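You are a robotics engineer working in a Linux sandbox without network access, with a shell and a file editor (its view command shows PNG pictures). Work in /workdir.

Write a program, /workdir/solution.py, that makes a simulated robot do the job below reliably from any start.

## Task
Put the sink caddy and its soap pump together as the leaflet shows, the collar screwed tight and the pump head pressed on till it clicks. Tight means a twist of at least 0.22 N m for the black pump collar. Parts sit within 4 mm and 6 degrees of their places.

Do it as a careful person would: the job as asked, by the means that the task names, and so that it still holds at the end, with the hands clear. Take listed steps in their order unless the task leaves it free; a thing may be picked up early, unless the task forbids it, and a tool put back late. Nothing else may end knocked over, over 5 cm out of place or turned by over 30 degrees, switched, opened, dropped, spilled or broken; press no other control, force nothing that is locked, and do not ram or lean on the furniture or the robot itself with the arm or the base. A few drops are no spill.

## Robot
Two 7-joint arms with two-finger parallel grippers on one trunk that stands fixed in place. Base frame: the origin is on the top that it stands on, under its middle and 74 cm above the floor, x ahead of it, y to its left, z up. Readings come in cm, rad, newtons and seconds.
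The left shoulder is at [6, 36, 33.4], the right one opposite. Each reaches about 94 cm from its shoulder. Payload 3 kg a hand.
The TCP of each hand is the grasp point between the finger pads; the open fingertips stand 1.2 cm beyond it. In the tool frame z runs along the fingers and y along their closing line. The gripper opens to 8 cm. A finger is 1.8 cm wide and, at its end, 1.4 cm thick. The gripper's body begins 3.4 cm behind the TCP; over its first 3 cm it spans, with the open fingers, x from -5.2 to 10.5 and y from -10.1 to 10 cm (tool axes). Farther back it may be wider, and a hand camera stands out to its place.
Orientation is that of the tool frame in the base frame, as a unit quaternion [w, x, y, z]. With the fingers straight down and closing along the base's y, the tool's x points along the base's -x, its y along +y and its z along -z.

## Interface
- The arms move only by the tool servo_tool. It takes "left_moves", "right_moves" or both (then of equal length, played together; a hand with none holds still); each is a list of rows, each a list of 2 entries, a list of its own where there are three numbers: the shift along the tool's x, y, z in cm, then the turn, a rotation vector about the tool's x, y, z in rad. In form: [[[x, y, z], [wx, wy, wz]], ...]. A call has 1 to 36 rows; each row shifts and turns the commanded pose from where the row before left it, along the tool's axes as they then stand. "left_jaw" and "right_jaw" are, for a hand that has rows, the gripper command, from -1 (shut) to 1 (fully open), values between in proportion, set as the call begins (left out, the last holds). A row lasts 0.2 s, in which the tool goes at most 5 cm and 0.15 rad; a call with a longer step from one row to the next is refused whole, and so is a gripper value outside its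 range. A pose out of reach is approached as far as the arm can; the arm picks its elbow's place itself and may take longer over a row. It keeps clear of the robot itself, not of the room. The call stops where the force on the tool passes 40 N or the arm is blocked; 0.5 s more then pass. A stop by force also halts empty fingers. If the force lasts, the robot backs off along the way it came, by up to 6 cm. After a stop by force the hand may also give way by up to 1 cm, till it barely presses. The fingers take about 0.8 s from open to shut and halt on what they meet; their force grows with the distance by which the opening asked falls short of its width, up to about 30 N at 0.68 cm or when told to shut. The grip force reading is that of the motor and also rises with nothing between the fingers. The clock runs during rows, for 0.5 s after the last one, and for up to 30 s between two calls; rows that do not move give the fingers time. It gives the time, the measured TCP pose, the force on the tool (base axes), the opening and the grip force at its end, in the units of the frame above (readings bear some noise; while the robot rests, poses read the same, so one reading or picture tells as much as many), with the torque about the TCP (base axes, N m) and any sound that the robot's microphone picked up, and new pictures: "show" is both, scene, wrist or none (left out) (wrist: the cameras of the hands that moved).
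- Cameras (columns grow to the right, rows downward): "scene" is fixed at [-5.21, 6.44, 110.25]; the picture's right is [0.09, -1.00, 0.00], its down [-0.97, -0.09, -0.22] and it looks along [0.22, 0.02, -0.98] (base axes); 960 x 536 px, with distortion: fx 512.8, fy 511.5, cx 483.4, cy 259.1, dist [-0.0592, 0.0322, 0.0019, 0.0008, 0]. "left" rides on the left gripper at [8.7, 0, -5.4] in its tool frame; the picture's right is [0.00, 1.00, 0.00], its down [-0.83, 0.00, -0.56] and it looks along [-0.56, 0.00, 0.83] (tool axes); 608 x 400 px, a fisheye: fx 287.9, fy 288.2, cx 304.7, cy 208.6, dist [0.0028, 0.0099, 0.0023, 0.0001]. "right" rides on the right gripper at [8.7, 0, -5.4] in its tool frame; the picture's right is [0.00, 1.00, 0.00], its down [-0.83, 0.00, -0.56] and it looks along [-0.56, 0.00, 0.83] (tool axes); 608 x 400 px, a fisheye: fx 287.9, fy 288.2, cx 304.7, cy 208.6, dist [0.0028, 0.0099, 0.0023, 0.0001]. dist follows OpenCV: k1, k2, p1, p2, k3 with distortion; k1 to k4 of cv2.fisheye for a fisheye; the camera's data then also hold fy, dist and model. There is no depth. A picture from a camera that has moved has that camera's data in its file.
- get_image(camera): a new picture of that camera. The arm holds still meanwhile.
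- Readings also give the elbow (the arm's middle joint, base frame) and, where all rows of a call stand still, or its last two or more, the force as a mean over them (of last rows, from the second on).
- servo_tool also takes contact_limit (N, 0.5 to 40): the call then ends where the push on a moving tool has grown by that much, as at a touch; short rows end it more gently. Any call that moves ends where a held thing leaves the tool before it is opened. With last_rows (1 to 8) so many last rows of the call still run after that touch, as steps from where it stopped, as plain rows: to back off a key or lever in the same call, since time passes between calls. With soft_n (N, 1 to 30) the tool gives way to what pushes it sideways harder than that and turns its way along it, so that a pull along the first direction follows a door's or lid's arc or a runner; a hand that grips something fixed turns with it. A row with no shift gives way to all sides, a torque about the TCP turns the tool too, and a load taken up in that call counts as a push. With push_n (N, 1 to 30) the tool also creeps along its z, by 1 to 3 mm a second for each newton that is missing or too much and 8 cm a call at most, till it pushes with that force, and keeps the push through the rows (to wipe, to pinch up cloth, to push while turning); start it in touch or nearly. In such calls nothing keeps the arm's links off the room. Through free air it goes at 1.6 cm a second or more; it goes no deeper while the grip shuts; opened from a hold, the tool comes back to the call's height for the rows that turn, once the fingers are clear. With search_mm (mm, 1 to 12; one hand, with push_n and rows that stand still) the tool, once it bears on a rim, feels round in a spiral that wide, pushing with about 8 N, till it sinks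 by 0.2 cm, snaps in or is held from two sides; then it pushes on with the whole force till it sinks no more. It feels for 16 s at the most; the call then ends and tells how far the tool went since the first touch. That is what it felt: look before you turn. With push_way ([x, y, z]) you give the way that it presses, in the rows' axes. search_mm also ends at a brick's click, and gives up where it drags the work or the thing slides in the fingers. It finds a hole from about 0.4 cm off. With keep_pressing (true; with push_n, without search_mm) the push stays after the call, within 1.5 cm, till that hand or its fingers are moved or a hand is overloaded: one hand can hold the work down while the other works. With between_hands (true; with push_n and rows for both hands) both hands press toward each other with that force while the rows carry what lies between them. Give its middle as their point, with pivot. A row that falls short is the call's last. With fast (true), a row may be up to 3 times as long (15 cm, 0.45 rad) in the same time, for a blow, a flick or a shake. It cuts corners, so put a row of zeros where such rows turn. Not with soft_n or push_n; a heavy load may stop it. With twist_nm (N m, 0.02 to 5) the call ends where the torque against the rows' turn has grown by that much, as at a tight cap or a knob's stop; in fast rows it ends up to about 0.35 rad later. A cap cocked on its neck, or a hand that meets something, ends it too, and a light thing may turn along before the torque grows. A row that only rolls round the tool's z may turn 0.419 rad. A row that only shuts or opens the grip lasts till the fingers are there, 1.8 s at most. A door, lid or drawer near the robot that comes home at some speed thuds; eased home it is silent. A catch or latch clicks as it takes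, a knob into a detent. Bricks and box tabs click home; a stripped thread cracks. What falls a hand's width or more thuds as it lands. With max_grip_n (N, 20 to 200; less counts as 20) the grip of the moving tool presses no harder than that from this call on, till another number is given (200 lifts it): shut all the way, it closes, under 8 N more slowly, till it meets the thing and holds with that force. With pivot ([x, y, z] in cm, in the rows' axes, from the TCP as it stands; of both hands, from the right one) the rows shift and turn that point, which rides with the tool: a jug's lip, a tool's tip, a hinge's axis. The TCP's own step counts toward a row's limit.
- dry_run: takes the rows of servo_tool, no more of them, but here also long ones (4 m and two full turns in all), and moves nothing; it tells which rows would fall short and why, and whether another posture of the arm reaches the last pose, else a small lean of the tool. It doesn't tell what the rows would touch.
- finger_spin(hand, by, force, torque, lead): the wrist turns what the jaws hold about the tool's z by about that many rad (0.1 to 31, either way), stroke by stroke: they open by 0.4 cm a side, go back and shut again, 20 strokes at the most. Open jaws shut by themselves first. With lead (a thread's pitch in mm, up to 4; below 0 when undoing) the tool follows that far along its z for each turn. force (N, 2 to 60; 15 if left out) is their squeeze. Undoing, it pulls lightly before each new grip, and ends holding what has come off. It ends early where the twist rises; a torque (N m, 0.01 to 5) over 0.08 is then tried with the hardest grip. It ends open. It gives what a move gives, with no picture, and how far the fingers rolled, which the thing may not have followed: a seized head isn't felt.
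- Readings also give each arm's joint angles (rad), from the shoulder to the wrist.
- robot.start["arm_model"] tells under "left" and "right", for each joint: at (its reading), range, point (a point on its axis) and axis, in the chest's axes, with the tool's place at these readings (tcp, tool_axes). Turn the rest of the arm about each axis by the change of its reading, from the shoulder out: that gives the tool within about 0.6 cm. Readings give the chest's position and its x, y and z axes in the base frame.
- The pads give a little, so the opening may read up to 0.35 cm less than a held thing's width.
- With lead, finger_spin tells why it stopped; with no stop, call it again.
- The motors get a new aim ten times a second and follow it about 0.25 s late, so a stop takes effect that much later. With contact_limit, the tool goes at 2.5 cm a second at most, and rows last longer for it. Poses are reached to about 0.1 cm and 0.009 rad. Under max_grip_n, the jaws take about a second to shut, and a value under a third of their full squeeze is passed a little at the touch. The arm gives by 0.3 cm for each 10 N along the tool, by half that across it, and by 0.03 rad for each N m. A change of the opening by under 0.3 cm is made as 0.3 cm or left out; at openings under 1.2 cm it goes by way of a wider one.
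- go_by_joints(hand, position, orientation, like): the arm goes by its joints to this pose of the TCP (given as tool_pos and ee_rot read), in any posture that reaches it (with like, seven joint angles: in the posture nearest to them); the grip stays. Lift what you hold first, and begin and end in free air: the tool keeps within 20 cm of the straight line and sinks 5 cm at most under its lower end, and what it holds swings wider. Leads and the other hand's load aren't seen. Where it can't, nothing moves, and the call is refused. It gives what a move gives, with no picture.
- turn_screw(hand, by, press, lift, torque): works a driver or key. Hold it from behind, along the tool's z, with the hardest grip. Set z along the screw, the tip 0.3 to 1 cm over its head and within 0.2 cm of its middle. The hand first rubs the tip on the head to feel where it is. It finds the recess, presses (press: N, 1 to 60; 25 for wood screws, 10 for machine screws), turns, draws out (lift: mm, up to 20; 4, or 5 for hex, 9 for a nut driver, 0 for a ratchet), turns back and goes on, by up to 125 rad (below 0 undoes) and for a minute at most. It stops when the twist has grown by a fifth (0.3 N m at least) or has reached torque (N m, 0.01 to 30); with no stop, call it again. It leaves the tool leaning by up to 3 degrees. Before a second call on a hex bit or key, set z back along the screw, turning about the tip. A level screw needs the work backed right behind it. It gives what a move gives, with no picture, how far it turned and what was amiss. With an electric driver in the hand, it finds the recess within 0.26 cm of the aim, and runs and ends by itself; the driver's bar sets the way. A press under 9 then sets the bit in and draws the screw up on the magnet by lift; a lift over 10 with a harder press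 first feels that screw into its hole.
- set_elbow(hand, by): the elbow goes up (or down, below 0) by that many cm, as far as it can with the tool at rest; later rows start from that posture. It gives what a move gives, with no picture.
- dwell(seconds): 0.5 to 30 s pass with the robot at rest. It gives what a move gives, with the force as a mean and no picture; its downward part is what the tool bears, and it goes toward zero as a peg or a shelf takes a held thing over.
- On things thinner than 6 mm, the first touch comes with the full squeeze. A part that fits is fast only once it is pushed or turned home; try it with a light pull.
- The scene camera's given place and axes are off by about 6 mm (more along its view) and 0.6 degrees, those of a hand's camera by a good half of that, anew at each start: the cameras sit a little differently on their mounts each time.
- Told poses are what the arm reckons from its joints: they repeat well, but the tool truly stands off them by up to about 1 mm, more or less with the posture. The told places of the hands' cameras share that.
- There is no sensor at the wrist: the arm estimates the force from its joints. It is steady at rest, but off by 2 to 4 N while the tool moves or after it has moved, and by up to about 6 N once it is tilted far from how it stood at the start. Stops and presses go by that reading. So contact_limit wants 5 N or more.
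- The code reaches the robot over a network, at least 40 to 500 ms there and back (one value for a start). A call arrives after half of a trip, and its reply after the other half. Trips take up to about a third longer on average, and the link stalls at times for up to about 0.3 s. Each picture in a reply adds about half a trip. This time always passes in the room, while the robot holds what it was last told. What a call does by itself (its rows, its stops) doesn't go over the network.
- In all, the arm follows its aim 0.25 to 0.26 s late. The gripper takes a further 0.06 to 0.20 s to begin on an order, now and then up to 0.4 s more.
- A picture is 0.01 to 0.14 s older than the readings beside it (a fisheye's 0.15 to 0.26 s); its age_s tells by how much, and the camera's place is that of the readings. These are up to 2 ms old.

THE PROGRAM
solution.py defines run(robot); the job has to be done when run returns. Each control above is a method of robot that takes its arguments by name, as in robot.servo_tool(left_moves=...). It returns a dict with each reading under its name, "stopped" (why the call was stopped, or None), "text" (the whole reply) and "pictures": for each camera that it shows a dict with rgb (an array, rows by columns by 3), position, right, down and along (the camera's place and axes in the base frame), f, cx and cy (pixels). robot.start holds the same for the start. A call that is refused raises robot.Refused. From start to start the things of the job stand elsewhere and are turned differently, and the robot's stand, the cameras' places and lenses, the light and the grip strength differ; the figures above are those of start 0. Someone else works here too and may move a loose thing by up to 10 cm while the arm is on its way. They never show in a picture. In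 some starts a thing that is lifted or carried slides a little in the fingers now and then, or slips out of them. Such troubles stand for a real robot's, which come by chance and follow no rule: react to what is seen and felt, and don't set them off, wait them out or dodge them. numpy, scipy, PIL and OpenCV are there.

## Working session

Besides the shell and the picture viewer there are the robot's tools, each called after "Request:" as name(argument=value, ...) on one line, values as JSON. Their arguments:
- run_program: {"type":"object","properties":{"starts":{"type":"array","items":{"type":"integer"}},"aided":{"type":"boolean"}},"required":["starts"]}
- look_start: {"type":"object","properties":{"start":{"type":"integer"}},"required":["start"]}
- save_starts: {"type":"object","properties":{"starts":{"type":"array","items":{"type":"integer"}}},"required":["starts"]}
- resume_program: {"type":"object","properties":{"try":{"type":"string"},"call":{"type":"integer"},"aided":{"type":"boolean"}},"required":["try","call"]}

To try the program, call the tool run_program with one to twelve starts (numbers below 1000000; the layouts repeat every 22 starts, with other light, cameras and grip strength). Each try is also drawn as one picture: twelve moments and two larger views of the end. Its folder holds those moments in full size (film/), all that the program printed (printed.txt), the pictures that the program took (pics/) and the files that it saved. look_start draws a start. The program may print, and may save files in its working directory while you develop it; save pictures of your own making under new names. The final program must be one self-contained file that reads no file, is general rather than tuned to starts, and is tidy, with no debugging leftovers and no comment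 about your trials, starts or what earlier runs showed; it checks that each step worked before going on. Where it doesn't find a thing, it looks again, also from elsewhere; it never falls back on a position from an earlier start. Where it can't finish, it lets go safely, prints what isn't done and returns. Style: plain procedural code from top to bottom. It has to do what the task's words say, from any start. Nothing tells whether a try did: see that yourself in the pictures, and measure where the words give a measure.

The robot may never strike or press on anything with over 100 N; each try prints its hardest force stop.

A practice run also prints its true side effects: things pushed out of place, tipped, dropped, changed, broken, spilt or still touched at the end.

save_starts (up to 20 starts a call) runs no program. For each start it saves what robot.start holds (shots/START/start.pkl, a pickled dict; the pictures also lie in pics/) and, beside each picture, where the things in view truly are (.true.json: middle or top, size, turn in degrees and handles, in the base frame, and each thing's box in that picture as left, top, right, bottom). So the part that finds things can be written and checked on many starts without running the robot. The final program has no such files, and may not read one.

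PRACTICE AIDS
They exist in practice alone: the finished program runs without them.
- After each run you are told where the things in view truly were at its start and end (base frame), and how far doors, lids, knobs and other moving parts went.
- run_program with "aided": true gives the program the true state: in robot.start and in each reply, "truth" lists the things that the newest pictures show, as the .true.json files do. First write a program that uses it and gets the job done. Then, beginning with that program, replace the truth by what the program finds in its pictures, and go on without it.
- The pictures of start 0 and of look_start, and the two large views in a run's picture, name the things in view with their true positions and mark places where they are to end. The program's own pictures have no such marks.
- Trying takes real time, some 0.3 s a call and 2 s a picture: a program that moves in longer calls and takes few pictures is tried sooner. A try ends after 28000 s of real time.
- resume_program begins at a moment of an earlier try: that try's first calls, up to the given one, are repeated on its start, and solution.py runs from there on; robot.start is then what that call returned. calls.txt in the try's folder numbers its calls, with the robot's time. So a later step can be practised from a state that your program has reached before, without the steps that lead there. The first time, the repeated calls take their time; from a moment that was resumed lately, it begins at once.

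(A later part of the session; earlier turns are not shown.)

```bash
cd /workdir; python3 -c "
import json,glob,collections,pickle
T=collections.defaultdict(list)
for s in range(24):
    seen={}
    for c in ['scene','left','right']:
        for t in json.load(open(f'shots/{s}/pics/000_{c}.true.json'))['things']:
            seen[(t['name'],tuple(t['centre']))]=t
    for t in seen.values(): T[t['name']].append((s,t))
for n,l in T.items():
    print(n,l[0][1]['size'])
    for s,t in l: print('   ',s,t['centre'],t['yaw'],t['tilt'],t['foot_top_z'], t['size'] if t['size']!=l[0][1]['size'] else '', {k:v for k,v in t.items() if k not in ('name','centre','size','yaw','tilt','foot_top_z','box')} or '')
for s in range(24):
    d=pickle.load(open(f'shots/{s}/start.pkl','rb'))
    print(s,d['left_tool_pos'],d['right_tool_pos'],d['left_ee_rot'],d['right_ee_rot'],d['pictures']['scene']['position'],d['pictures']['scene']['along'],d['pictures']['scene']['f'],d['pictures']['left']['f'])
"
```

```text
square soap bottle [5.6, 5.6, 11.6]
    0 [35.6, 48.0, 6.3] 75.0 14 [0.0, 12.6]  
    1 [47.8, 49.0, 6.6] 140.0 0 [0.8, 12.4]  
    2 [44.1, 38.6, 6.6] 79.0 0 [0.8, 12.4]  
    3 [43.1, 52.9, 6.6] -5.0 0 [0.8, 12.4]  
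    4 [35.2, 54.2, 6.6] 127.0 0 [0.8, 12.4]  
    5 [40.5, 39.9, 6.6] 40.0 0 [0.8, 12.4]  
    6 [42.2, 24.2, 6.6] 77.0 0 [0.8, 12.4]  
    7 [40.9, 34.1, 6.6] 17.0 0 [0.8, 12.4]  
    8 [48.3, 47.9, 6.6] 5.0 0 [0.8, 12.4]  
    9 [40.2, 39.8, 6.6] -101.0 0 [0.8, 12.4]  
    10 [38.4, 50.6, 6.6] 98.0 0 [0.8, 12.4]  
    11 [43.9, 47.6, 6.6] -9.0 0 [0.8, 12.4]  
    12 [32.3, 40.4, 6.6] 172.0 0 [0.8, 12.4]  
    13 [41.5, 28.7, 6.6] 52.0 0 [0.8, 12.4]  
    14 [29.4, 19.5, 6.6] 166.0 0 [0.8, 12.4]  
    15 [43.1, 49.8, 6.6] -112.0 0 [0.8, 12.4]  
    16 [59.5, 29.3, 2.8] -6.0 90 [0.0, 5.6]  
    17 [37.8, 43.0, 6.6] 67.0 0 [0.8, 12.4]  
    18 [47.4, 29.3, 6.6] -152.0 0 [0.8, 12.4]  
    19 [39.0, 47.0, 6.6] 139.0 0 [0.8, 12.4]  
    20 [47.5, 43.3, 6.6] -77.0 0 [0.8, 12.4]  
    21 [35.2, 53.5, 6.3] 48.0 9 [0.0, 12.7]  
    22 [35.6, 48.0, 6.3] 75.0 14 [0.0, 12.6]  
    23 [47.8, 49.0, 6.6] 140.0 0 [0.8, 12.4]  
white pump barrel [2.9, 2.9, 11.8]
    0 [46.7, 26.8, 6.7] -89.0 0 [0.8, 12.6]  
    1 [45.3, 32.6, 6.7] -90.0 0 [0.8, 12.6]  
    2 [45.3, 32.6, 6.7] -90.0 0 [0.8, 12.6]  
    3 [40.3, 37.6, 6.7] -90.0 0 [0.8, 12.6]  
    4 [41.1, 37.9, 6.7] -89.0 0 [0.8, 12.6]  
    5 [43.9, 32.3, 6.7] -89.0 0 [0.8, 12.6]  
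    6 [44.3, 15.9, 6.7] -92.0 0 [0.8, 12.6]  
    7 [45.3, 22.6, 6.7] -90.0 0 [0.8, 12.6]  
    8 [45.3, 32.6, 6.7] -90.0 0 [0.8, 12.6]  
    9 [45.4, 21.3, 6.7] -91.0 0 [0.8, 12.6]  
    10 [45.3, 32.6, 6.7] -90.0 0 [0.8, 12.6]  
    11 [40.3, 37.6, 6.7] -90.0 0 [0.8, 12.6]  
    12 [45.3, 22.6, 6.7] -90.0 0 [0.8, 12.6]  
    13 [45.3, 17.6, 6.7] -90.0 0 [0.8, 12.6]  
    14 [45.3, 22.6, 6.7] -90.0 0 [0.8, 12.6]  
    15 [45.2, 31.9, 6.7] -89.0 0 [0.8, 12.6]  
    16 [45.3, 22.6, 6.7] -90.0 0 [0.8, 12.6]  
    17 [45.3, 32.6, 6.7] -90.0 0 [0.8, 12.6]  
    18 [45.0, 21.6, 6.7] -93.0 0 [0.8, 12.6]  
    19 [45.3, 32.6, 6.7] -90.0 0 [0.8, 12.6]  
    20 [45.5, 31.8, 6.7] -88.0 0 [0.8, 12.6]  
    21 [45.3, 32.6, 6.7] -90.0 0 [0.8, 12.6]  
    22 [46.7, 26.8, 6.7] -89.0 0 [0.8, 12.6]  
    23 [45.3, 32.6, 6.7] -90.0 0 [0.8, 12.6]  
steel valve ball [1.4, 1.4, 1.4]
    0 [49.2, 31.7, 1.5] 37.0 0 [0.8, 2.2]  
    1 [38.7, 28.4, 1.5] -1.0 0 [0.8, 2.2]  
    2 [25.3, 30.1, 1.5] 161.0 0 [0.8, 2.2]  
    3 [34.7, 32.5, 0.7] 75.0 39 [-0.4, 1.8]  
    4 [43.6, 56.3, 1.5] -132.0 0 [0.8, 2.2]  
    5 [48.6, 36.7, 1.5] -89.0 0 [0.8, 2.2]  
    6 [39.1, 30.7, 1.5] -126.0 0 [0.8, 2.2]  
    7 [50.2, 23.0, 1.5] 168.0 0 [0.8, 2.2]  
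    8 [33.3, 26.4, 0.7] -139.0 112 [-0.4, 1.8]  
    9 [40.4, 30.6, 1.5] 59.0 0 [0.8, 2.2]  
    10 [36.6, 43.0, 1.5] -118.0 0 [0.8, 2.2]  
    11 [28.5, 36.3, 1.5] -61.0 0 [0.8, 2.2]  
    12 [43.0, 26.7, 1.5] 40.0 0 [0.8, 2.2]  
    13 [49.3, 27.1, 1.5] 38.0 0 [0.8, 2.2]  
    14 [49.3, 36.2, 1.5] 179.0 0 [0.8, 2.2]  
    15 [51.5, 31.5, 0.7] -76.0 0 [0.0, 1.4]  
    16 [45.9, 29.2, 1.5] -28.0 0 [0.8, 2.2]  
    17 [31.5, 26.4, 0.7] 154.0 112 [-0.5, 1.9]  
    18 [39.8, 34.2, 1.5] -151.0 0 [0.8, 2.2]  
    19 [42.1, 27.6, 0.7] 89.0 1 [0.0, 1.4]  
    20 [36.7, 39.0, 1.5] 106.0 0 [0.8, 2.2]  
    21 [45.1, 37.8, 1.5] -65.0 0 [0.8, 2.2]  
    22 [49.2, 31.7, 1.5] 37.0 0 [0.8, 2.2]  
    23 [38.7, 28.4, 1.5] -1.0 0 [0.8, 2.2]  
pump spring [1.5, 1.5, 2.2]
    0 [26.1, 23.2, 1.9] -16.0 0 [0.8, 3.0]  
    1 [32.1, 40.7, 1.9] 77.0 0 [0.8, 3.0]  
    2 [44.5, 44.7, 1.9] -150.0 0 [0.8, 3.0]  
    3 [29.2, 35.0, 1.9] -65.0 0 [0.8, 3.0]  
    4 [46.2, 39.4, 1.9] -52.0 0 [0.8, 3.0]  
    5 [34.0, 34.4, 1.9] -77.0 0 [0.8, 3.0]  
    6 [36.4, 12.6, 1.9] -74.0 0 [0.8, 3.0]  
    7 [40.1, 17.3, 1.1] 179.0 0 [0.0, 2.2]  
    8 [37.5, 38.2, 1.9] 145.0 0 [0.8, 3.0]  
    9 [47.0, 42.4, 1.1] 51.0 0 [0.0, 2.2]  
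    10 [35.3, 33.4, 1.9] 19.0 0 [0.8, 3.0]  
    11 [38.2, 49.4, 1.9] -51.0 0 [0.8, 3.0]  
    12 [40.8, 17.5, 1.1] -139.0 0 [0.0, 2.2]  
    13 [26.6, 14.1, 1.9] 113.0 0 [0.8, 3.0]  
    14 [44.1, 29.3, 1.9] -5.0 0 [0.8, 3.0]  
    15 [36.4, 35.5, 1.9] 27.0 0 [0.8, 3.0]  
    16 [47.3, 17.0, 1.1] -166.0 0 [0.0, 2.2]  
    17 [37.4, 28.7, 1.9] -86.0 0 [0.8, 3.0]  
    18 [40.5, 21.3, 1.9] -77.0 0 [0.8, 3.0]  
    19 [21.7, 28.8, 0.7] 88.0 90 [-0.1, 1.6]  
    20 [38.8, 28.3, 1.9] -21.0 0 [0.8, 3.0]  
    21 [37.4, 44.0, 1.9] 34.0 0 [0.8, 3.0]  
    22 [26.1, 23.2, 1.9] -16.0 0 [0.8, 3.0]  
    23 [32.1, 40.7, 1.9] 77.0 0 [0.8, 3.0]  
pump plunger [1.5, 1.5, 4.4]
    0 [35.7, 35.2, 3.0] -1.0 0 [0.8, 5.2]  
    1 [49.5, 37.3, 3.0] -179.0 0 [0.8, 5.2]  
    2 [41.3, 47.0, 3.0] -122.0 0 [0.8, 5.2]  
    3 [25.7, 32.3, 2.2] 52.0 0 [0.0, 4.4]  
    4 [35.6, 30.1, 0.6] -22.0 95 [-0.4, 1.7]  
    5 [40.0, 31.6, 3.0] 39.0 0 [0.8, 5.2]  
    6 [49.9, 37.4, 2.2] 28.0 0 [0.0, 4.4]  
    7 [34.3, 39.9, 3.0] 79.0 0 [0.8, 5.2]  
    8 [50.3, 33.5, 3.0] 105.0 0 [0.8, 5.2]  
    9 [50.7, 29.9, 3.0] 96.0 0 [0.8, 5.2]  
    10 [42.5, 40.3, 3.0] 1.0 0 [0.8, 5.2]  
    11 [44.4, 38.8, 3.0] -1.0 0 [0.8, 5.2]  
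    12 [35.0, 23.6, 3.0] 24.0 0 [0.8, 5.2]  
    13 [54.1, 23.1, 0.6] -90.0 95 [-0.6, 1.8]  
    14 [22.6, 17.4, 2.2] 74.0 0 [0.0, 4.4]  
    15 [40.8, 36.1, 3.0] 84.0 0 [0.8, 5.2]  
    16 [45.2, 44.5, 0.6] 20.0 95 [-0.4, 1.7]  
    17 [42.5, 25.3, 0.6] 162.0 95 [-0.4, 1.7]  
    18 [34.7, 44.2, 0.6] 20.0 95 [-0.4, 1.7]  
    19 [44.5, 38.0, 3.0] -50.0 0 [0.8, 5.2]  
    20 [50.0, 28.3, 3.0] 168.0 0 [0.8, 5.2]  
    21 [39.3, 27.3, 2.2] 5.0 0 [0.0, 4.4]  
    22 [35.7, 35.2, 3.0] -1.0 0 [0.8, 5.2]  
    23 [49.5, 37.3, 3.0] -179.0 0 [0.8, 5.2]  
square rail post [1.4, 1.4, 13.0]
    0 [46.9, -18.1, 7.5] -2.0 0 [1.0, 14.0]  
    0 [46.7, -24.5, 7.5] -2.0 0 [1.0, 14.0]  
    1 [46.1, -11.9, 7.5] 1.0 0 [1.0, 14.0]  
    1 [46.1, -18.3, 7.5] 1.0 0 [1.0, 14.0]  
    2 [46.3, -12.0, 7.5] 0.0 0 [1.0, 14.0]  
    2 [46.3, -18.4, 7.5] 0.0 0 [1.0, 14.0]  
    3 [41.7, -9.1, 7.5] -5.0 0 [1.0, 14.0]  
    3 [41.2, -15.4, 7.5] -5.0 0 [1.0, 14.0]  
    4 [41.8, -9.3, 7.5] 0.0 0 [1.0, 14.0]  
    4 [41.9, -15.7, 7.5] 0.0 0 [1.0, 14.0]  
    5 [45.8, -11.7, 7.5] 2.0 0 [1.0, 14.0]  
    5 [46.0, -18.1, 7.5] 2.0 0 [1.0, 14.0]  
    6 [47.8, -29.3, 7.5] -2.0 0 [1.0, 14.0]  
    6 [47.6, -35.6, 7.5] -2.0 0 [1.0, 14.0]  
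    7 [47.8, -21.9, 7.5] -2.0 0 [1.0, 14.0]  
    7 [47.6, -28.3, 7.5] -2.0 0 [1.0, 14.0]  
    8 [46.3, -12.0, 7.5] 0.0 0 [1.0, 14.0]  
    8 [46.3, -18.4, 7.5] 0.0 0 [1.0, 14.0]  
    9 [46.3, -22.1, 7.5] 5.0 0 [1.0, 14.0]  
    9 [46.8, -28.4, 7.5] 5.0 0 [1.0, 14.0]  
    10 [45.6, -12.7, 7.5] -5.0 0 [1.0, 14.0]  
    10 [45.1, -19.1, 7.5] -5.0 0 [1.0, 14.0]  
    11 [42.1, -7.4, 7.5] 1.0 0 [1.0, 14.0]  
    11 [42.2, -13.8, 7.5] 1.0 0 [1.0, 14.0]  
    12 [47.6, -25.2, 7.5] 1.0 0 [1.0, 14.0]  
    12 [47.7, -31.6, 7.5] 1.0 0 [1.0, 14.0]  
    13 [46.3, -27.0, 7.5] 0.0 0 [1.0, 14.0]  
    13 [46.3, -33.4, 7.5] 0.0 0 [1.0, 14.0]  
    14 [46.8, -24.1, 7.5] -1.0 0 [1.0, 14.0]  
    14 [46.7, -30.5, 7.5] -1.0 0 [1.0, 14.0]  
    15 [47.2, -12.2, 7.5] 2.0 0 [1.0, 14.0]  
    15 [47.4, -18.6, 7.5] 2.0 0 [1.0, 14.0]  
    16 [46.3, -22.0, 7.5] 0.0 0 [1.0, 14.0]  
    16 [46.3, -28.4, 7.5] 0.0 0 [1.0, 14.0]  
    17 [44.1, -13.4, 7.5] 3.0 0 [1.0, 14.0]  
    17 [44.5, -19.8, 7.5] 3.0 0 [1.0, 14.0]  
    18 [46.3, -22.0, 7.5] 0.0 0 [1.0, 14.0]  
    18 [46.3, -28.4, 7.5] 0.0 0 [1.0, 14.0]  
    19 [47.9, -12.5, 7.5] -1.0 0 [1.0, 14.0]  
    19 [47.7, -18.9, 7.5] -1.0 0 [1.0, 14.0]  
    20 [43.0, -14.0, 7.5] 9.0 0 [1.0, 14.0]  
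    20 [43.9, -20.4, 7.5] 9.0 0 [1.0, 14.0]  
    21 [46.3, -12.0, 7.5] 0.0 0 [1.0, 14.0]  
    21 [46.3, -18.4, 7.5] 0.0 0 [1.0, 14.0]  
    22 [46.9, -18.1, 7.5] -2.0 0 [1.0, 14.0]  
    22 [46.7, -24.5, 7.5] -2.0 0 [1.0, 14.0]  
    23 [46.1, -11.9, 7.5] 1.0 0 [1.0, 14.0]  
    23 [46.1, -18.3, 7.5] 1.0 0 [1.0, 14.0]  
steel cloth rail [1.8, 1.8, 20.1]
    0 [35.5, -32.0, 2.7] -92.0 90 [1.6, 3.7]  
    1 [35.2, -26.2, 2.7] -89.0 90 [1.6, 3.7]  
    2 [35.2, -26.3, 2.7] -90.0 90 [1.6, 3.7]  
    3 [29.5, -22.4, 2.7] -95.0 90 [1.6, 3.7]  
    4 [30.9, -23.7, 2.7] -90.0 90 [1.6, 3.7]  
    5 [35.2, -26.3, 2.7] -88.0 90 [1.6, 3.7]  
    6 [36.3, -43.2, 2.7] -92.0 90 [1.6, 3.7]  
    7 [36.3, -35.9, 2.7] -92.0 90 [1.6, 3.7]  
    8 [35.2, -26.3, 2.7] -90.0 90 [1.6, 3.7]  
    9 [36.4, -37.2, 2.7] -85.0 90 [1.6, 3.7]  
    10 [33.5, -26.0, 2.7] -95.0 90 [1.6, 3.7]  
    11 [31.3, -21.9, 2.7] -89.0 90 [1.6, 3.7]  
    12 [36.9, -39.7, 2.7] -89.0 90 [1.6, 3.7]  
    13 [35.2, -41.3, 2.7] -90.0 90 [1.6, 3.7]  
    14 [35.5, -38.2, 2.7] -91.0 90 [1.6, 3.7]  
    15 [36.7, -26.9, 2.7] -88.0 90 [1.6, 3.7]  
    16 [35.2, -36.3, 2.7] -90.0 90 [1.6, 3.7]  
    17 [33.8, -28.3, 2.7] -87.0 90 [1.6, 3.7]  
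    18 [35.2, -36.3, 2.7] -90.0 90 [1.6, 3.7]  
    19 [36.5, -26.6, 2.7] -91.0 90 [1.6, 3.7]  
    20 [34.2, -29.8, 2.7] -81.0 90 [1.6, 3.7]  
    21 [35.3, -26.3, 2.7] -90.0 90 [1.6, 3.7]  
    22 [35.5, -32.0, 2.7] -92.0 90 [1.6, 3.7]  
    23 [35.2, -26.2, 2.7] -89.0 90 [1.6, 3.7]  
slatted drip grid [8.0, 5.6, 1.4]
    0 [23.1, -17.6, 1.4] 96.0 13 [0.0, 2.8]  
    1 [22.4, -12.3, 1.4] -18.0 9 [0.0, 2.9]  
    2 [28.3, -34.2, 1.1] -125.0 5 [0.0, 2.2]  
    3 [23.1, -27.8, 1.2] 8.0 8 [0.0, 2.3]  
    4 [19.1, -9.1, 1.5] 117.0 0 [0.8, 2.2]  
    5 [22.9, -12.2, 1.5] -172.0 0 [0.8, 2.2]  
    6 [21.0, -29.5, 0.7] 95.0 0 [0.0, 1.4]  
    7 [28.7, -23.1, 1.5] -178.0 0 [0.8, 2.2]  
    8 [23.9, -10.3, 1.5] 101.0 0 [0.8, 2.2]  
    9 [22.0, -23.8, 1.4] 151.0 8 [0.0, 2.7]  
    10 [28.4, -12.5, 1.5] -171.0 0 [0.8, 2.2]  
    11 [7.5, -18.2, 0.7] 87.0 0 [0.0, 1.4]  
    12 [25.9, -23.9, 1.5] 2.0 0 [0.8, 2.2]  
    13 [29.8, -49.2, 1.1] 145.0 5 [0.0, 2.2]  
    14 [28.1, -23.7, 1.5] -1.0 0 [0.8, 2.2]  
    15 [21.2, -12.2, 1.2] -54.0 6 [0.0, 2.4]  
    16 [28.8, -24.1, 1.5] 127.0 0 [0.8, 2.2]  
    17 [18.0, -16.1, 1.2] -2.0 6 [0.0, 2.3]  
    18 [27.6, -22.0, 1.5] 0.0 0 [0.8, 2.2]  
    19 [29.2, -12.1, 1.5] -1.0 0 [0.8, 2.2]  
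    20 [24.5, -16.8, 1.5] 9.0 0 [0.8, 2.2]  
    21 [24.5, -10.1, 1.5] 137.0 0 [0.8, 2.2]  
    22 [23.1, -17.6, 1.4] 96.0 13 [0.0, 2.8]  
    23 [22.4, -12.3, 1.4] -18.0 9 [0.0, 2.9]  
scouring stone [6.2, 3.8, 2.6]
    0 [9.2, -21.1, 1.3] -164.0 0 [0.0, 2.6]  
    1 [11.7, -14.5, 1.3] 47.0 0 [0.0, 2.6]  
    2 [16.9, -13.5, 1.3] -28.0 0 [0.0, 2.6]  
    3 [15.9, -15.9, 1.8] 98.0 11 [0.0, 3.5]  
    4 [5.7, -15.6, 1.3] -115.0 0 [0.0, 2.6]  
    5 [20.0, -22.0, 1.7] 15.0 7 [0.0, 3.5]  
    6 [28.8, -36.9, 2.1] -2.0 0 [0.8, 3.4]  
    7 [17.0, -21.0, 1.3] -63.0 0 [0.0, 2.6]  
    8 [17.6, -25.4, 1.3] -171.0 0 [0.0, 2.6]  
    9 [23.9, -32.0, 2.1] 11.0 0 [0.8, 3.4]  
    10 [19.5, -24.0, 1.7] -92.0 14 [0.0, 3.4]  
    11 [19.1, -8.9, 2.1] 135.0 0 [0.8, 3.4]  
    12 [29.1, -33.8, 2.1] 1.0 0 [0.8, 3.4]  
    13 [25.6, -35.6, 2.1] -98.0 0 [0.8, 3.4]  
    14 [17.0, -24.6, 1.3] -104.0 0 [0.0, 2.6]  
    15 [15.2, -25.3, 1.3] 4.0 0 [0.0, 2.6]  
    16 [17.5, -20.5, 1.3] -141.0 0 [0.0, 2.6]  
    17 [25.9, -22.6, 2.1] 3.0 0 [0.8, 3.4]  
    18 [12.5, -20.6, 1.3] -137.0 0 [0.0, 2.6]  
    19 [15.0, -15.3, 1.3] 86.0 0 [0.0, 2.6]  
    20 [19.1, -25.7, 1.8] 142.0 9 [0.0, 3.6]  
    21 [27.6, -20.2, 2.1] 0.0 0 [0.8, 3.4]  
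    22 [9.2, -21.1, 1.3] -164.0 0 [0.0, 2.6]  
    23 [11.7, -14.5, 1.3] 47.0 0 [0.0, 2.6]  
orange brush cup [5.6, 5.6, 4.2]
    0 [40.2, -16.2, 2.9] -18.0 0 [0.8, 5.0]  
    1 [39.4, -10.7, 2.9] 155.0 0 [0.8, 5.0]  
    2 [34.2, -10.5, 2.9] -90.0 0 [0.8, 5.0]  
    3 [33.3, -7.8, 2.9] -95.0 0 [0.8, 5.0]  
    4 [31.5, -5.8, 2.9] 10.0 0 [0.8, 5.0]  
    5 [38.8, -8.3, 2.9] -166.0 0 [0.8, 5.0]  
    6 [32.5, -26.6, 2.9] 142.0 0 [0.8, 5.0]  
    7 [38.0, -21.5, 2.9] 152.0 0 [0.8, 5.0]  
    8 [38.2, -9.5, 2.9] 138.0 0 [0.8, 5.0]  
    9 [39.6, -27.0, 2.9] 137.0 0 [0.8, 5.0]  
    10 [38.6, -11.3, 2.9] -73.0 0 [0.8, 5.0]  
    11 [30.4, -6.0, 2.9] 129.0 0 [0.8, 5.0]  
    12 [40.1, -21.4, 2.9] 14.0 0 [0.8, 5.0]  
    13 [45.6, -20.2, 2.6] 72.0 13 [-0.2, 5.4]  
    14 [38.3, -23.3, 2.9] -91.0 0 [0.8, 5.0]  
    15 [31.3, -10.9, 2.9] 147.0 0 [0.8, 5.0]  
    16 [37.8, -21.4, 2.9] -90.0 0 [0.8, 5.0]  
    17 [30.3, -11.3, 2.9] 69.0 0 [0.8, 5.0]  
    18 [37.8, -21.4, 2.9] -90.0 0 [0.8, 5.0]  
    19 [42.2, -17.4, 2.9] -78.0 0 [0.8, 5.0]  
    20 [31.2, -23.8, 2.9] 126.0 0 [0.8, 5.0]  
    21 [34.6, -7.9, 2.9] 77.0 0 [0.8, 5.0]  
    22 [40.2, -16.2, 2.9] -18.0 0 [0.8, 5.0]  
    23 [39.4, -10.7, 2.9] 155.0 0 [0.8, 5.0]  
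wooden palm brush [4.6, 4.6, 7.3]
    0 [38.2, -25.3, 4.5] -92.0 0 [0.8, 8.1]  
    1 [37.6, -19.4, 4.5] -89.0 0 [0.8, 8.1]  
    2 [41.3, -14.3, 4.5] 108.0 0 [0.8, 8.1]  
    3 [32.6, -15.7, 4.5] -95.0 0 [0.8, 8.1]  
    4 [45.2, -21.6, 4.5] -178.0 0 [0.8, 8.1]  
    5 [31.0, -19.9, 4.5] -176.0 0 [0.8, 8.1]  
    6 [39.1, -36.4, 4.5] -92.0 0 [0.8, 8.1]  
    7 [39.1, -29.1, 4.5] -92.0 0 [0.8, 8.1]  
    8 [37.8, -18.3, 4.5] 105.0 0 [0.8, 8.1]  
    9 [31.4, -32.1, 4.5] -2.0 0 [0.8, 8.1]  
    10 [36.6, -19.4, 4.5] -95.0 0 [0.8, 8.1]  
    11 [32.0, -15.1, 4.5] 120.0 0 [0.8, 8.1]  
    12 [39.3, -32.8, 4.5] -89.0 0 [0.8, 8.1]  
    13 [40.4, -31.5, 4.5] 55.0 0 [0.8, 8.1]  
    14 [34.5, -31.4, 4.5] -4.0 0 [0.8, 8.1]  
    15 [47.7, -7.3, 4.5] 104.0 0 [0.8, 8.1]  
    16 [41.1, -31.1, 4.5] -172.0 0 [0.8, 8.1]  
    17 [36.0, -21.3, 4.5] -87.0 0 [0.8, 8.1]  
    18 [32.6, -29.4, 4.5] -14.0 0 [0.8, 8.1]  
    19 [34.1, -20.5, 4.5] -163.0 0 [0.8, 8.1]  
    20 [43.3, -8.8, 4.5] 163.0 0 [0.8, 8.1]  
    21 [57.0, -26.2, 2.3] 100.0 90 [-0.7, 5.4]  
    22 [38.2, -25.3, 4.5] -92.0 0 [0.8, 8.1]  
    23 [37.6, -19.4, 4.5] -89.0 0 [0.8, 8.1]  
black pump collar [3.7, 3.7, 2.8]
    0 [22.9, 36.8, 1.9] -4.0 16 [0.0, 3.8]  
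    1 [17.3, 53.8, 1.4] -15.0 0 [0.0, 2.8]  
    2 [29.9, 43.5, 2.2] 148.0 0 [0.8, 3.6]  
    3 [13.1, 54.8, 1.4] -8.0 0 [0.0, 2.8]  
    5 [27.6, 37.7, 2.2] 76.0 0 [0.8, 3.6]  
    6 [25.9, 36.0, 2.0] -3.0 21 [0.0, 3.9]  
    7 [20.1, 28.2, 1.4] 113.0 0 [0.0, 2.8]  
    8 [26.1, 36.0, 2.2] 91.0 0 [0.8, 3.6]  
    9 [23.8, 31.6, 2.2] -63.0 0 [0.8, 3.6]  
    10 [21.9, 54.9, 1.4] 17.0 0 [0.0, 2.8]  
    11 [22.4, 59.4, 1.4] 66.0 0 [0.0, 2.8]  
    12 [25.3, 26.6, 2.2] 86.0 0 [0.8, 3.6]  
    13 [26.3, 37.6, 1.9] -173.0 16 [0.0, 3.8]  
    14 [30.1, 46.5, 1.4] 142.0 0 [0.0, 2.8]  
    15 [22.4, 51.7, 1.8] 41.0 14 [-0.1, 3.7]  
    16 [32.0, 40.8, 2.2] 134.0 0 [0.8, 3.6]  
    17 [30.5, 49.4, 2.2] 17.0 0 [0.8, 3.6]  
    18 [31.1, 27.4, 2.2] -69.0 0 [0.8, 3.6]  
    19 [30.9, 44.8, 2.2] -23.0 0 [0.8, 3.6]  
    20 [32.1, 33.9, 2.2] 163.0 0 [0.8, 3.6]  
    21 [25.6, 34.3, 2.2] -29.0 0 [0.8, 3.6]  
    22 [22.9, 36.8, 1.9] -4.0 16 [0.0, 3.8]  
    23 [17.3, 53.8, 1.4] -15.0 0 [0.0, 2.8]  
steel pump head [2.6, 6.3, 2.4]
    0 [17.1, 43.4, 1.2] 161.0 0 [0.0, 2.4]  
    1 [18.4, 33.3, 1.2] 79.0 0 [0.0, 2.4]  
    2 [17.4, 53.6, 1.2] -43.0 0 [0.0, 2.4]  
    3 [25.4, 51.9, 2.0] 155.0 0 [0.8, 3.2]  
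    5 [20.4, 38.2, 2.0] -81.0 0 [0.8, 3.2]  
    6 [15.9, 23.7, 1.2] -50.0 0 [0.0, 2.4]  
    7 [25.9, 43.5, 1.2] -2.0 0 [0.0, 2.4]  
    8 [15.9, 45.1, 1.2] -162.0 0 [0.0, 2.4]  
    9 [21.9, 25.4, 2.0] -83.0 0 [0.8, 3.2]  
    10 [18.0, 36.1, 1.2] 101.0 0 [0.0, 2.4]  
    11 [19.3, 41.7, 2.0] 154.0 0 [0.8, 3.2]  
    13 [18.6, 24.0, 1.2] 133.0 0 [0.0, 2.4]  
    14 [28.0, 26.8, 2.0] -67.0 0 [0.8, 3.2]  
    15 [25.4, 44.5, 2.0] 52.0 0 [0.8, 3.2]  
    16 [19.7, 28.4, 1.2] -55.0 0 [0.0, 2.4]  
    17 [24.1, 41.0, 2.0] -136.0 0 [0.8, 3.2]  
    18 [26.4, 43.8, 1.0] 140.0 23 [-1.3, 3.4]  
    19 [19.3, 48.9, 1.2] 84.0 0 [0.0, 2.4]  
    20 [30.5, 49.2, 2.0] -145.0 0 [0.8, 3.2]  
    21 [14.7, 50.1, 1.2] -65.0 0 [0.0, 2.4]  
    22 [17.1, 43.4, 1.2] 161.0 0 [0.0, 2.4]  
    23 [18.4, 33.3, 1.2] 79.0 0 [0.0, 2.4]  
caddy leaflet [42.0, 19.3, 26.5]
    0 [63.8, 5.5, 13.3] -89.0 0 [0.0, 26.5]  
    1 [64.6, 13.7, 13.3] -89.0 0 [0.0, 26.5]  
    2 [64.2, 16.0, 13.3] -91.0 0 [0.0, 26.5]  
    3 [58.6, 16.6, 13.3] -92.0 0 [0.0, 26.5]  
    4 [58.4, 13.0, 13.3] -89.0 0 [0.0, 26.5]  
    5 [64.2, 6.3, 13.3] -91.0 0 [0.0, 26.5]  
    6 [64.1, -8.3, 13.3] -89.0 0 [0.0, 26.5]  
    7 [63.5, 0.8, 13.3] -90.0 0 [0.0, 26.5]  
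    8 [64.9, -0.1, 13.3] -90.0 0 [0.0, 26.5]  
    9 [64.5, 4.1, 13.3] -90.0 0 [0.0, 26.5]  
    10 [64.5, 15.2, 13.3] -89.0 0 [0.0, 26.5]  
    11 [58.3, 20.8, 13.3] -89.0 0 [0.0, 26.5]  
    12 [63.7, 2.3, 13.3] -90.0 0 [0.0, 26.5]  
    13 [61.8, -4.2, 13.3] -90.0 0 [0.0, 26.5]  
    14 [63.7, 3.2, 13.3] -90.0 0 [0.0, 26.5]  
    15 [64.7, 10.1, 13.3] -90.0 0 [0.0, 26.5]  
    16 [63.1, 2.8, 13.3] -91.0 0 [0.0, 26.5]  
    17 [62.6, 8.8, 13.3] -92.0 0 [0.0, 26.5]  
    18 [63.9, 0.6, 13.3] -93.0 0 [0.0, 26.5]  
    19 [64.9, 18.9, 13.3] -90.0 0 [0.0, 26.5]  
    20 [63.5, 6.7, 13.3] -92.0 0 [0.0, 26.5]  
    21 [62.8, 14.4, 13.3] -92.0 0 [0.0, 26.5]  
    22 [63.8, 5.5, 13.3] -89.0 0 [0.0, 26.5]  
    23 [64.6, 13.7, 13.3] -89.0 0 [0.0, 26.5]  
blue pump board [23.0, 27.6, 5.0]
    0 [38.1, 33.9, 2.5] -89.0 0 [0.0, 5.0]  
    1 [36.8, 39.8, 2.5] -90.0 0 [0.0, 5.0]  
    2 [36.8, 39.8, 2.5] -90.0 0 [0.0, 5.0]  
    3 [31.8, 44.8, 2.5] -90.0 0 [0.0, 5.0]  
    4 [32.5, 45.0, 2.5] -89.0 0 [0.0, 5.0]  
    5 [35.2, 39.3, 2.5] -89.0 0 [0.0, 5.0]  
    7 [36.8, 29.8, 2.5] -90.0 0 [0.0, 5.0]  
    8 [36.8, 39.8, 2.5] -90.0 0 [0.0, 5.0]  
    10 [36.8, 39.8, 2.5] -90.0 0 [0.0, 5.0]  
    11 [31.8, 44.8, 2.5] -90.0 0 [0.0, 5.0]  
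    12 [36.8, 29.8, 2.5] -90.0 0 [0.0, 5.0]  
    13 [36.8, 24.8, 2.5] -90.0 0 [0.0, 5.0]  
    14 [36.8, 29.8, 2.5] -90.0 0 [0.0, 5.0]  
    15 [36.6, 39.0, 2.5] -89.0 0 [0.0, 5.0]  
    17 [36.8, 39.8, 2.5] -90.0 0 [0.0, 5.0]  
    18 [36.9, 29.2, 2.5] -93.0 0 [0.0, 5.0]  
    19 [36.8, 39.8, 2.5] -90.0 0 [0.0, 5.0]  
    20 [36.7, 38.6, 2.5] -88.0 0 [0.0, 5.0]  
    21 [36.8, 39.8, 2.5] -90.0 0 [0.0, 5.0]  
    22 [38.1, 33.9, 2.5] -89.0 0 [0.0, 5.0]  
    23 [36.8, 39.8, 2.5] -90.0 0 [0.0, 5.0]  
green caddy base [28.0, 11.4, 2.4]
    4 [29.0, 15.8, 1.2] -90.0 0 [0.0, 2.4]  
    9 [34.0, 0.8, 1.2] -90.0 0 [0.0, 2.4]  
blue caddy board [23.0, 27.6, 2.8]
    6 [38.1, -35.2, 1.4] -92.0 0 [0.0, 2.8]  
    12 [38.2, -31.6, 1.4] -89.0 0 [0.0, 2.8]  
    16 [36.8, -28.2, 1.4] -90.0 0 [0.0, 2.8]  
0 [47.33, 48.07, 35.21] [66.94, -2.75, 28.13] [0.0, 0.0, 1.0, 0.0] [0.0, 0.0, 1.0, 0.0] [ -5.21   6.44 110.25] [ 0.2177  0.0199 -0.9758] 512.8 287.9
1 [44.56, 46.98, 35.22] [66.27, 1.9, 24.63] [0.0, 0.0, 1.0, 0.001] [0.0, -0.001, 1.0, 0.0] [-9.83  1.73 88.65] [ 0.4167  0.1174 -0.9014] 356.0 287.9
2 [32.62, 45.64, 29.23] [48.51, 0.38, 34.05] [0.0, 0.0, 1.0, 0.0] [0.0, 0.0, 1.0, 0.0] [  7.06  12.54 113.24] [ 0.2128 -0.0145 -0.977 ] 532.1 287.9
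3 [32.24, 41.65, 34.57] [56.22, 3.11, 34.02] [0.0, -0.001, 1.0, 0.0] [0.0, 0.0, 1.0, 0.0] [  0.71  -8.84 105.77] [ 0.2352  0.1222 -0.9642] 470.0 287.9
4 [45.59, 49.36, 30.63] [54.92, 10.66, 33.13] [0.0, -0.001, 1.0, 0.0] [0.0, -0.001, 1.0, 0.0] [ -5.66   4.7  110.53] [ 0.3116  0.0736 -0.9474] 653.0 287.9
5 [51.89, 42.69, 24.74] [63.46, -2.23, 31.37] [0.0, 0.0, 1.0, 0.0] [0.0, 0.0, 1.0, 0.0] [  3.97  14.27 105.16] [ 0.2927 -0.1572 -0.9432] 640.6 287.9
6 [59.88, 17.59, 25.91] [53.18, -30.18, 27.05] [0.001, 0.001, 1.0, 0.0] [0.0, 0.001, 1.0, 0.001] [  9.23  -1.87 106.98] [ 0.2504 -0.0291 -0.9677] 694.8 287.9
7 [55.48, 32.82, 26.23] [66.63, -13.65, 25.97] [0.0, 0.0, 1.0, 0.0] [0.0, 0.0, 1.0, 0.0] [  3.17   9.09 106.88] [ 0.2696 -0.057  -0.9613] 573.2 287.9
8 [42.78, 39.71, 34.67] [56.85, 4.81, 29.19] [0.0, 0.0, 1.0, 0.0] [0.0, 0.0, 1.0, 0.0] [ -7.4   11.69 106.75] [ 0.3799 -0.1063 -0.9189] 679.8 287.9
9 [52.31, 33.74, 32.19] [55.58, -6.94, 26.54] [0.0, 0.0, 1.0, 0.0] [0.0, 0.0, 1.0, 0.0] [ -2.27  12.15 105.86] [ 0.3407 -0.0996 -0.9349] 694.8 287.9
10 [42.52, 51.95, 35.22] [62.96, 5.13, 25.42] [0.0, -0.001, 1.0, 0.0] [0.0, -0.001, 1.0, 0.0] [ -1.16  13.11 110.62] [ 0.2961 -0.052  -0.9537] 680.8 287.9
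11 [44.08, 47.49, 27.17] [54.48, 8.66, 26.01] [0.0, 0.0, 1.0, 0.0] [0.0, -0.001, 1.0, 0.0] [  5.42  -7.22 105.  ] [ 0.1996  0.2191 -0.9551] 463.3 287.9
12 [59.36, 34.51, 34.74] [63.7, -27.0, 29.16] [0.001, 0.0, 1.0, 0.0] [0.0, -0.001, 1.0, 0.0] [-9.4   0.97 88.88] [ 0.4601  0.0681 -0.8852] 398.0 287.9
13 [57.97, 22.9, 26.23] [49.66, -21.4, 29.61] [0.0, 0.0, 1.0, 0.0] [0.0, 0.0, 1.0, 0.0] [ -1.67   1.94 107.09] [ 0.2656 -0.0375 -0.9633] 694.8 287.9
14 [51.17, 37.23, 26.67] [55.19, -9.47, 27.14] [0.0, 0.0, 1.0, 0.0] [0.0, 0.0, 1.0, 0.0] [  2.16 -75.08  67.55] [ 0.2576  0.7484 -0.6112] 582.6 287.9
15 [33.66, 49.75, 28.44] [55.65, 6.09, 34.82] [0.0, -0.001, 1.0, -0.001] [0.0, 0.0, 1.0, 0.0] [ -8.1    6.03 108.31] [ 0.3803  0.0707 -0.9222] 694.8 287.9
16 [54.96, 30.08, 34.16] [62.09, -19.39, 25.14] [0.0, 0.0, 1.0, -0.001] [-0.001, 0.001, 1.0, 0.0] [ 10.43   6.96 108.66] [ 0.153  -0.0273 -0.9878] 603.1 287.9
17 [36.08, 44.98, 25.12] [48.41, 2.93, 28.27] [0.0, 0.0, 1.0, 0.001] [0.0, 0.0, 1.0, 0.0] [-9.52  0.24 88.72] [ 0.4427  0.017  -0.8965] 344.8 287.9
18 [55.07, 38.47, 26.0] [63.47, -14.96, 33.89] [0.0, 0.0, 1.0, 0.0] [0.0, 0.0, 1.0, 0.0] [ 10.59   0.33 110.42] [ 0.1148 -0.0043 -0.9934] 522.8 287.9
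19 [39.44, 54.35, 24.26] [63.27, 6.64, 26.04] [0.0, -0.001, 1.0, -0.001] [0.0, 0.0, 1.0, 0.0] [ -1.26   7.16 106.33] [ 0.2284  0.0215 -0.9733] 514.4 287.9
20 [44.59, 35.34, 31.73] [62.64, -5.63, 26.5] [0.0, 0.0, 1.0, 0.0] [0.0, 0.0, 1.0, 0.0] [ -1.61  -0.45 107.01] [ 0.2228  0.0625 -0.9729] 509.6 287.9
21 [48.56, 46.4, 32.52] [63.84, 1.73, 29.3] [0.0, 0.0, 1.0, 0.0] [0.0, 0.0, 1.0, 0.0] [  6.44   9.09 113.1 ] [ 0.1927  0.0483 -0.9801] 614.8 287.9
22 [50.01, 43.16, 25.46] [67.13, -5.92, 32.19] [0.0, -0.001, 1.0, 0.0] [0.001, 0.0, 1.0, 0.0] [  6.58  -4.39 112.47] [ 0.1511  0.0153 -0.9884] 454.8 287.9
23 [34.33, 47.82, 34.29] [55.59, 6.1, 33.46] [0.001, 0.0, 1.0, 0.0] [0.0, -0.001, 1.0, 0.0] [  8.01   8.51 112.45] [ 0.1773 -0.0072 -0.9841] 471.5 287.9
```

```bash
cd /workdir; python3 -c "
from PIL import Image
im=Image.open('shots/15/pics/000_scene.png'); im.resize((1920,1072),Image.LANCZOS).save('/tmp/a.png')
ims=[Image.open(f'shots/{s}/pics/000_scene.png') for s in [4,6,9,13,14,16]]
W=Image.new('RGB',(1920,536*3))
for i,m in enumerate(ims): W.paste(m,((i%2)*960,(i//2)*536))
W.save('/tmp/b.png')
"
```

```text
(no output)
```

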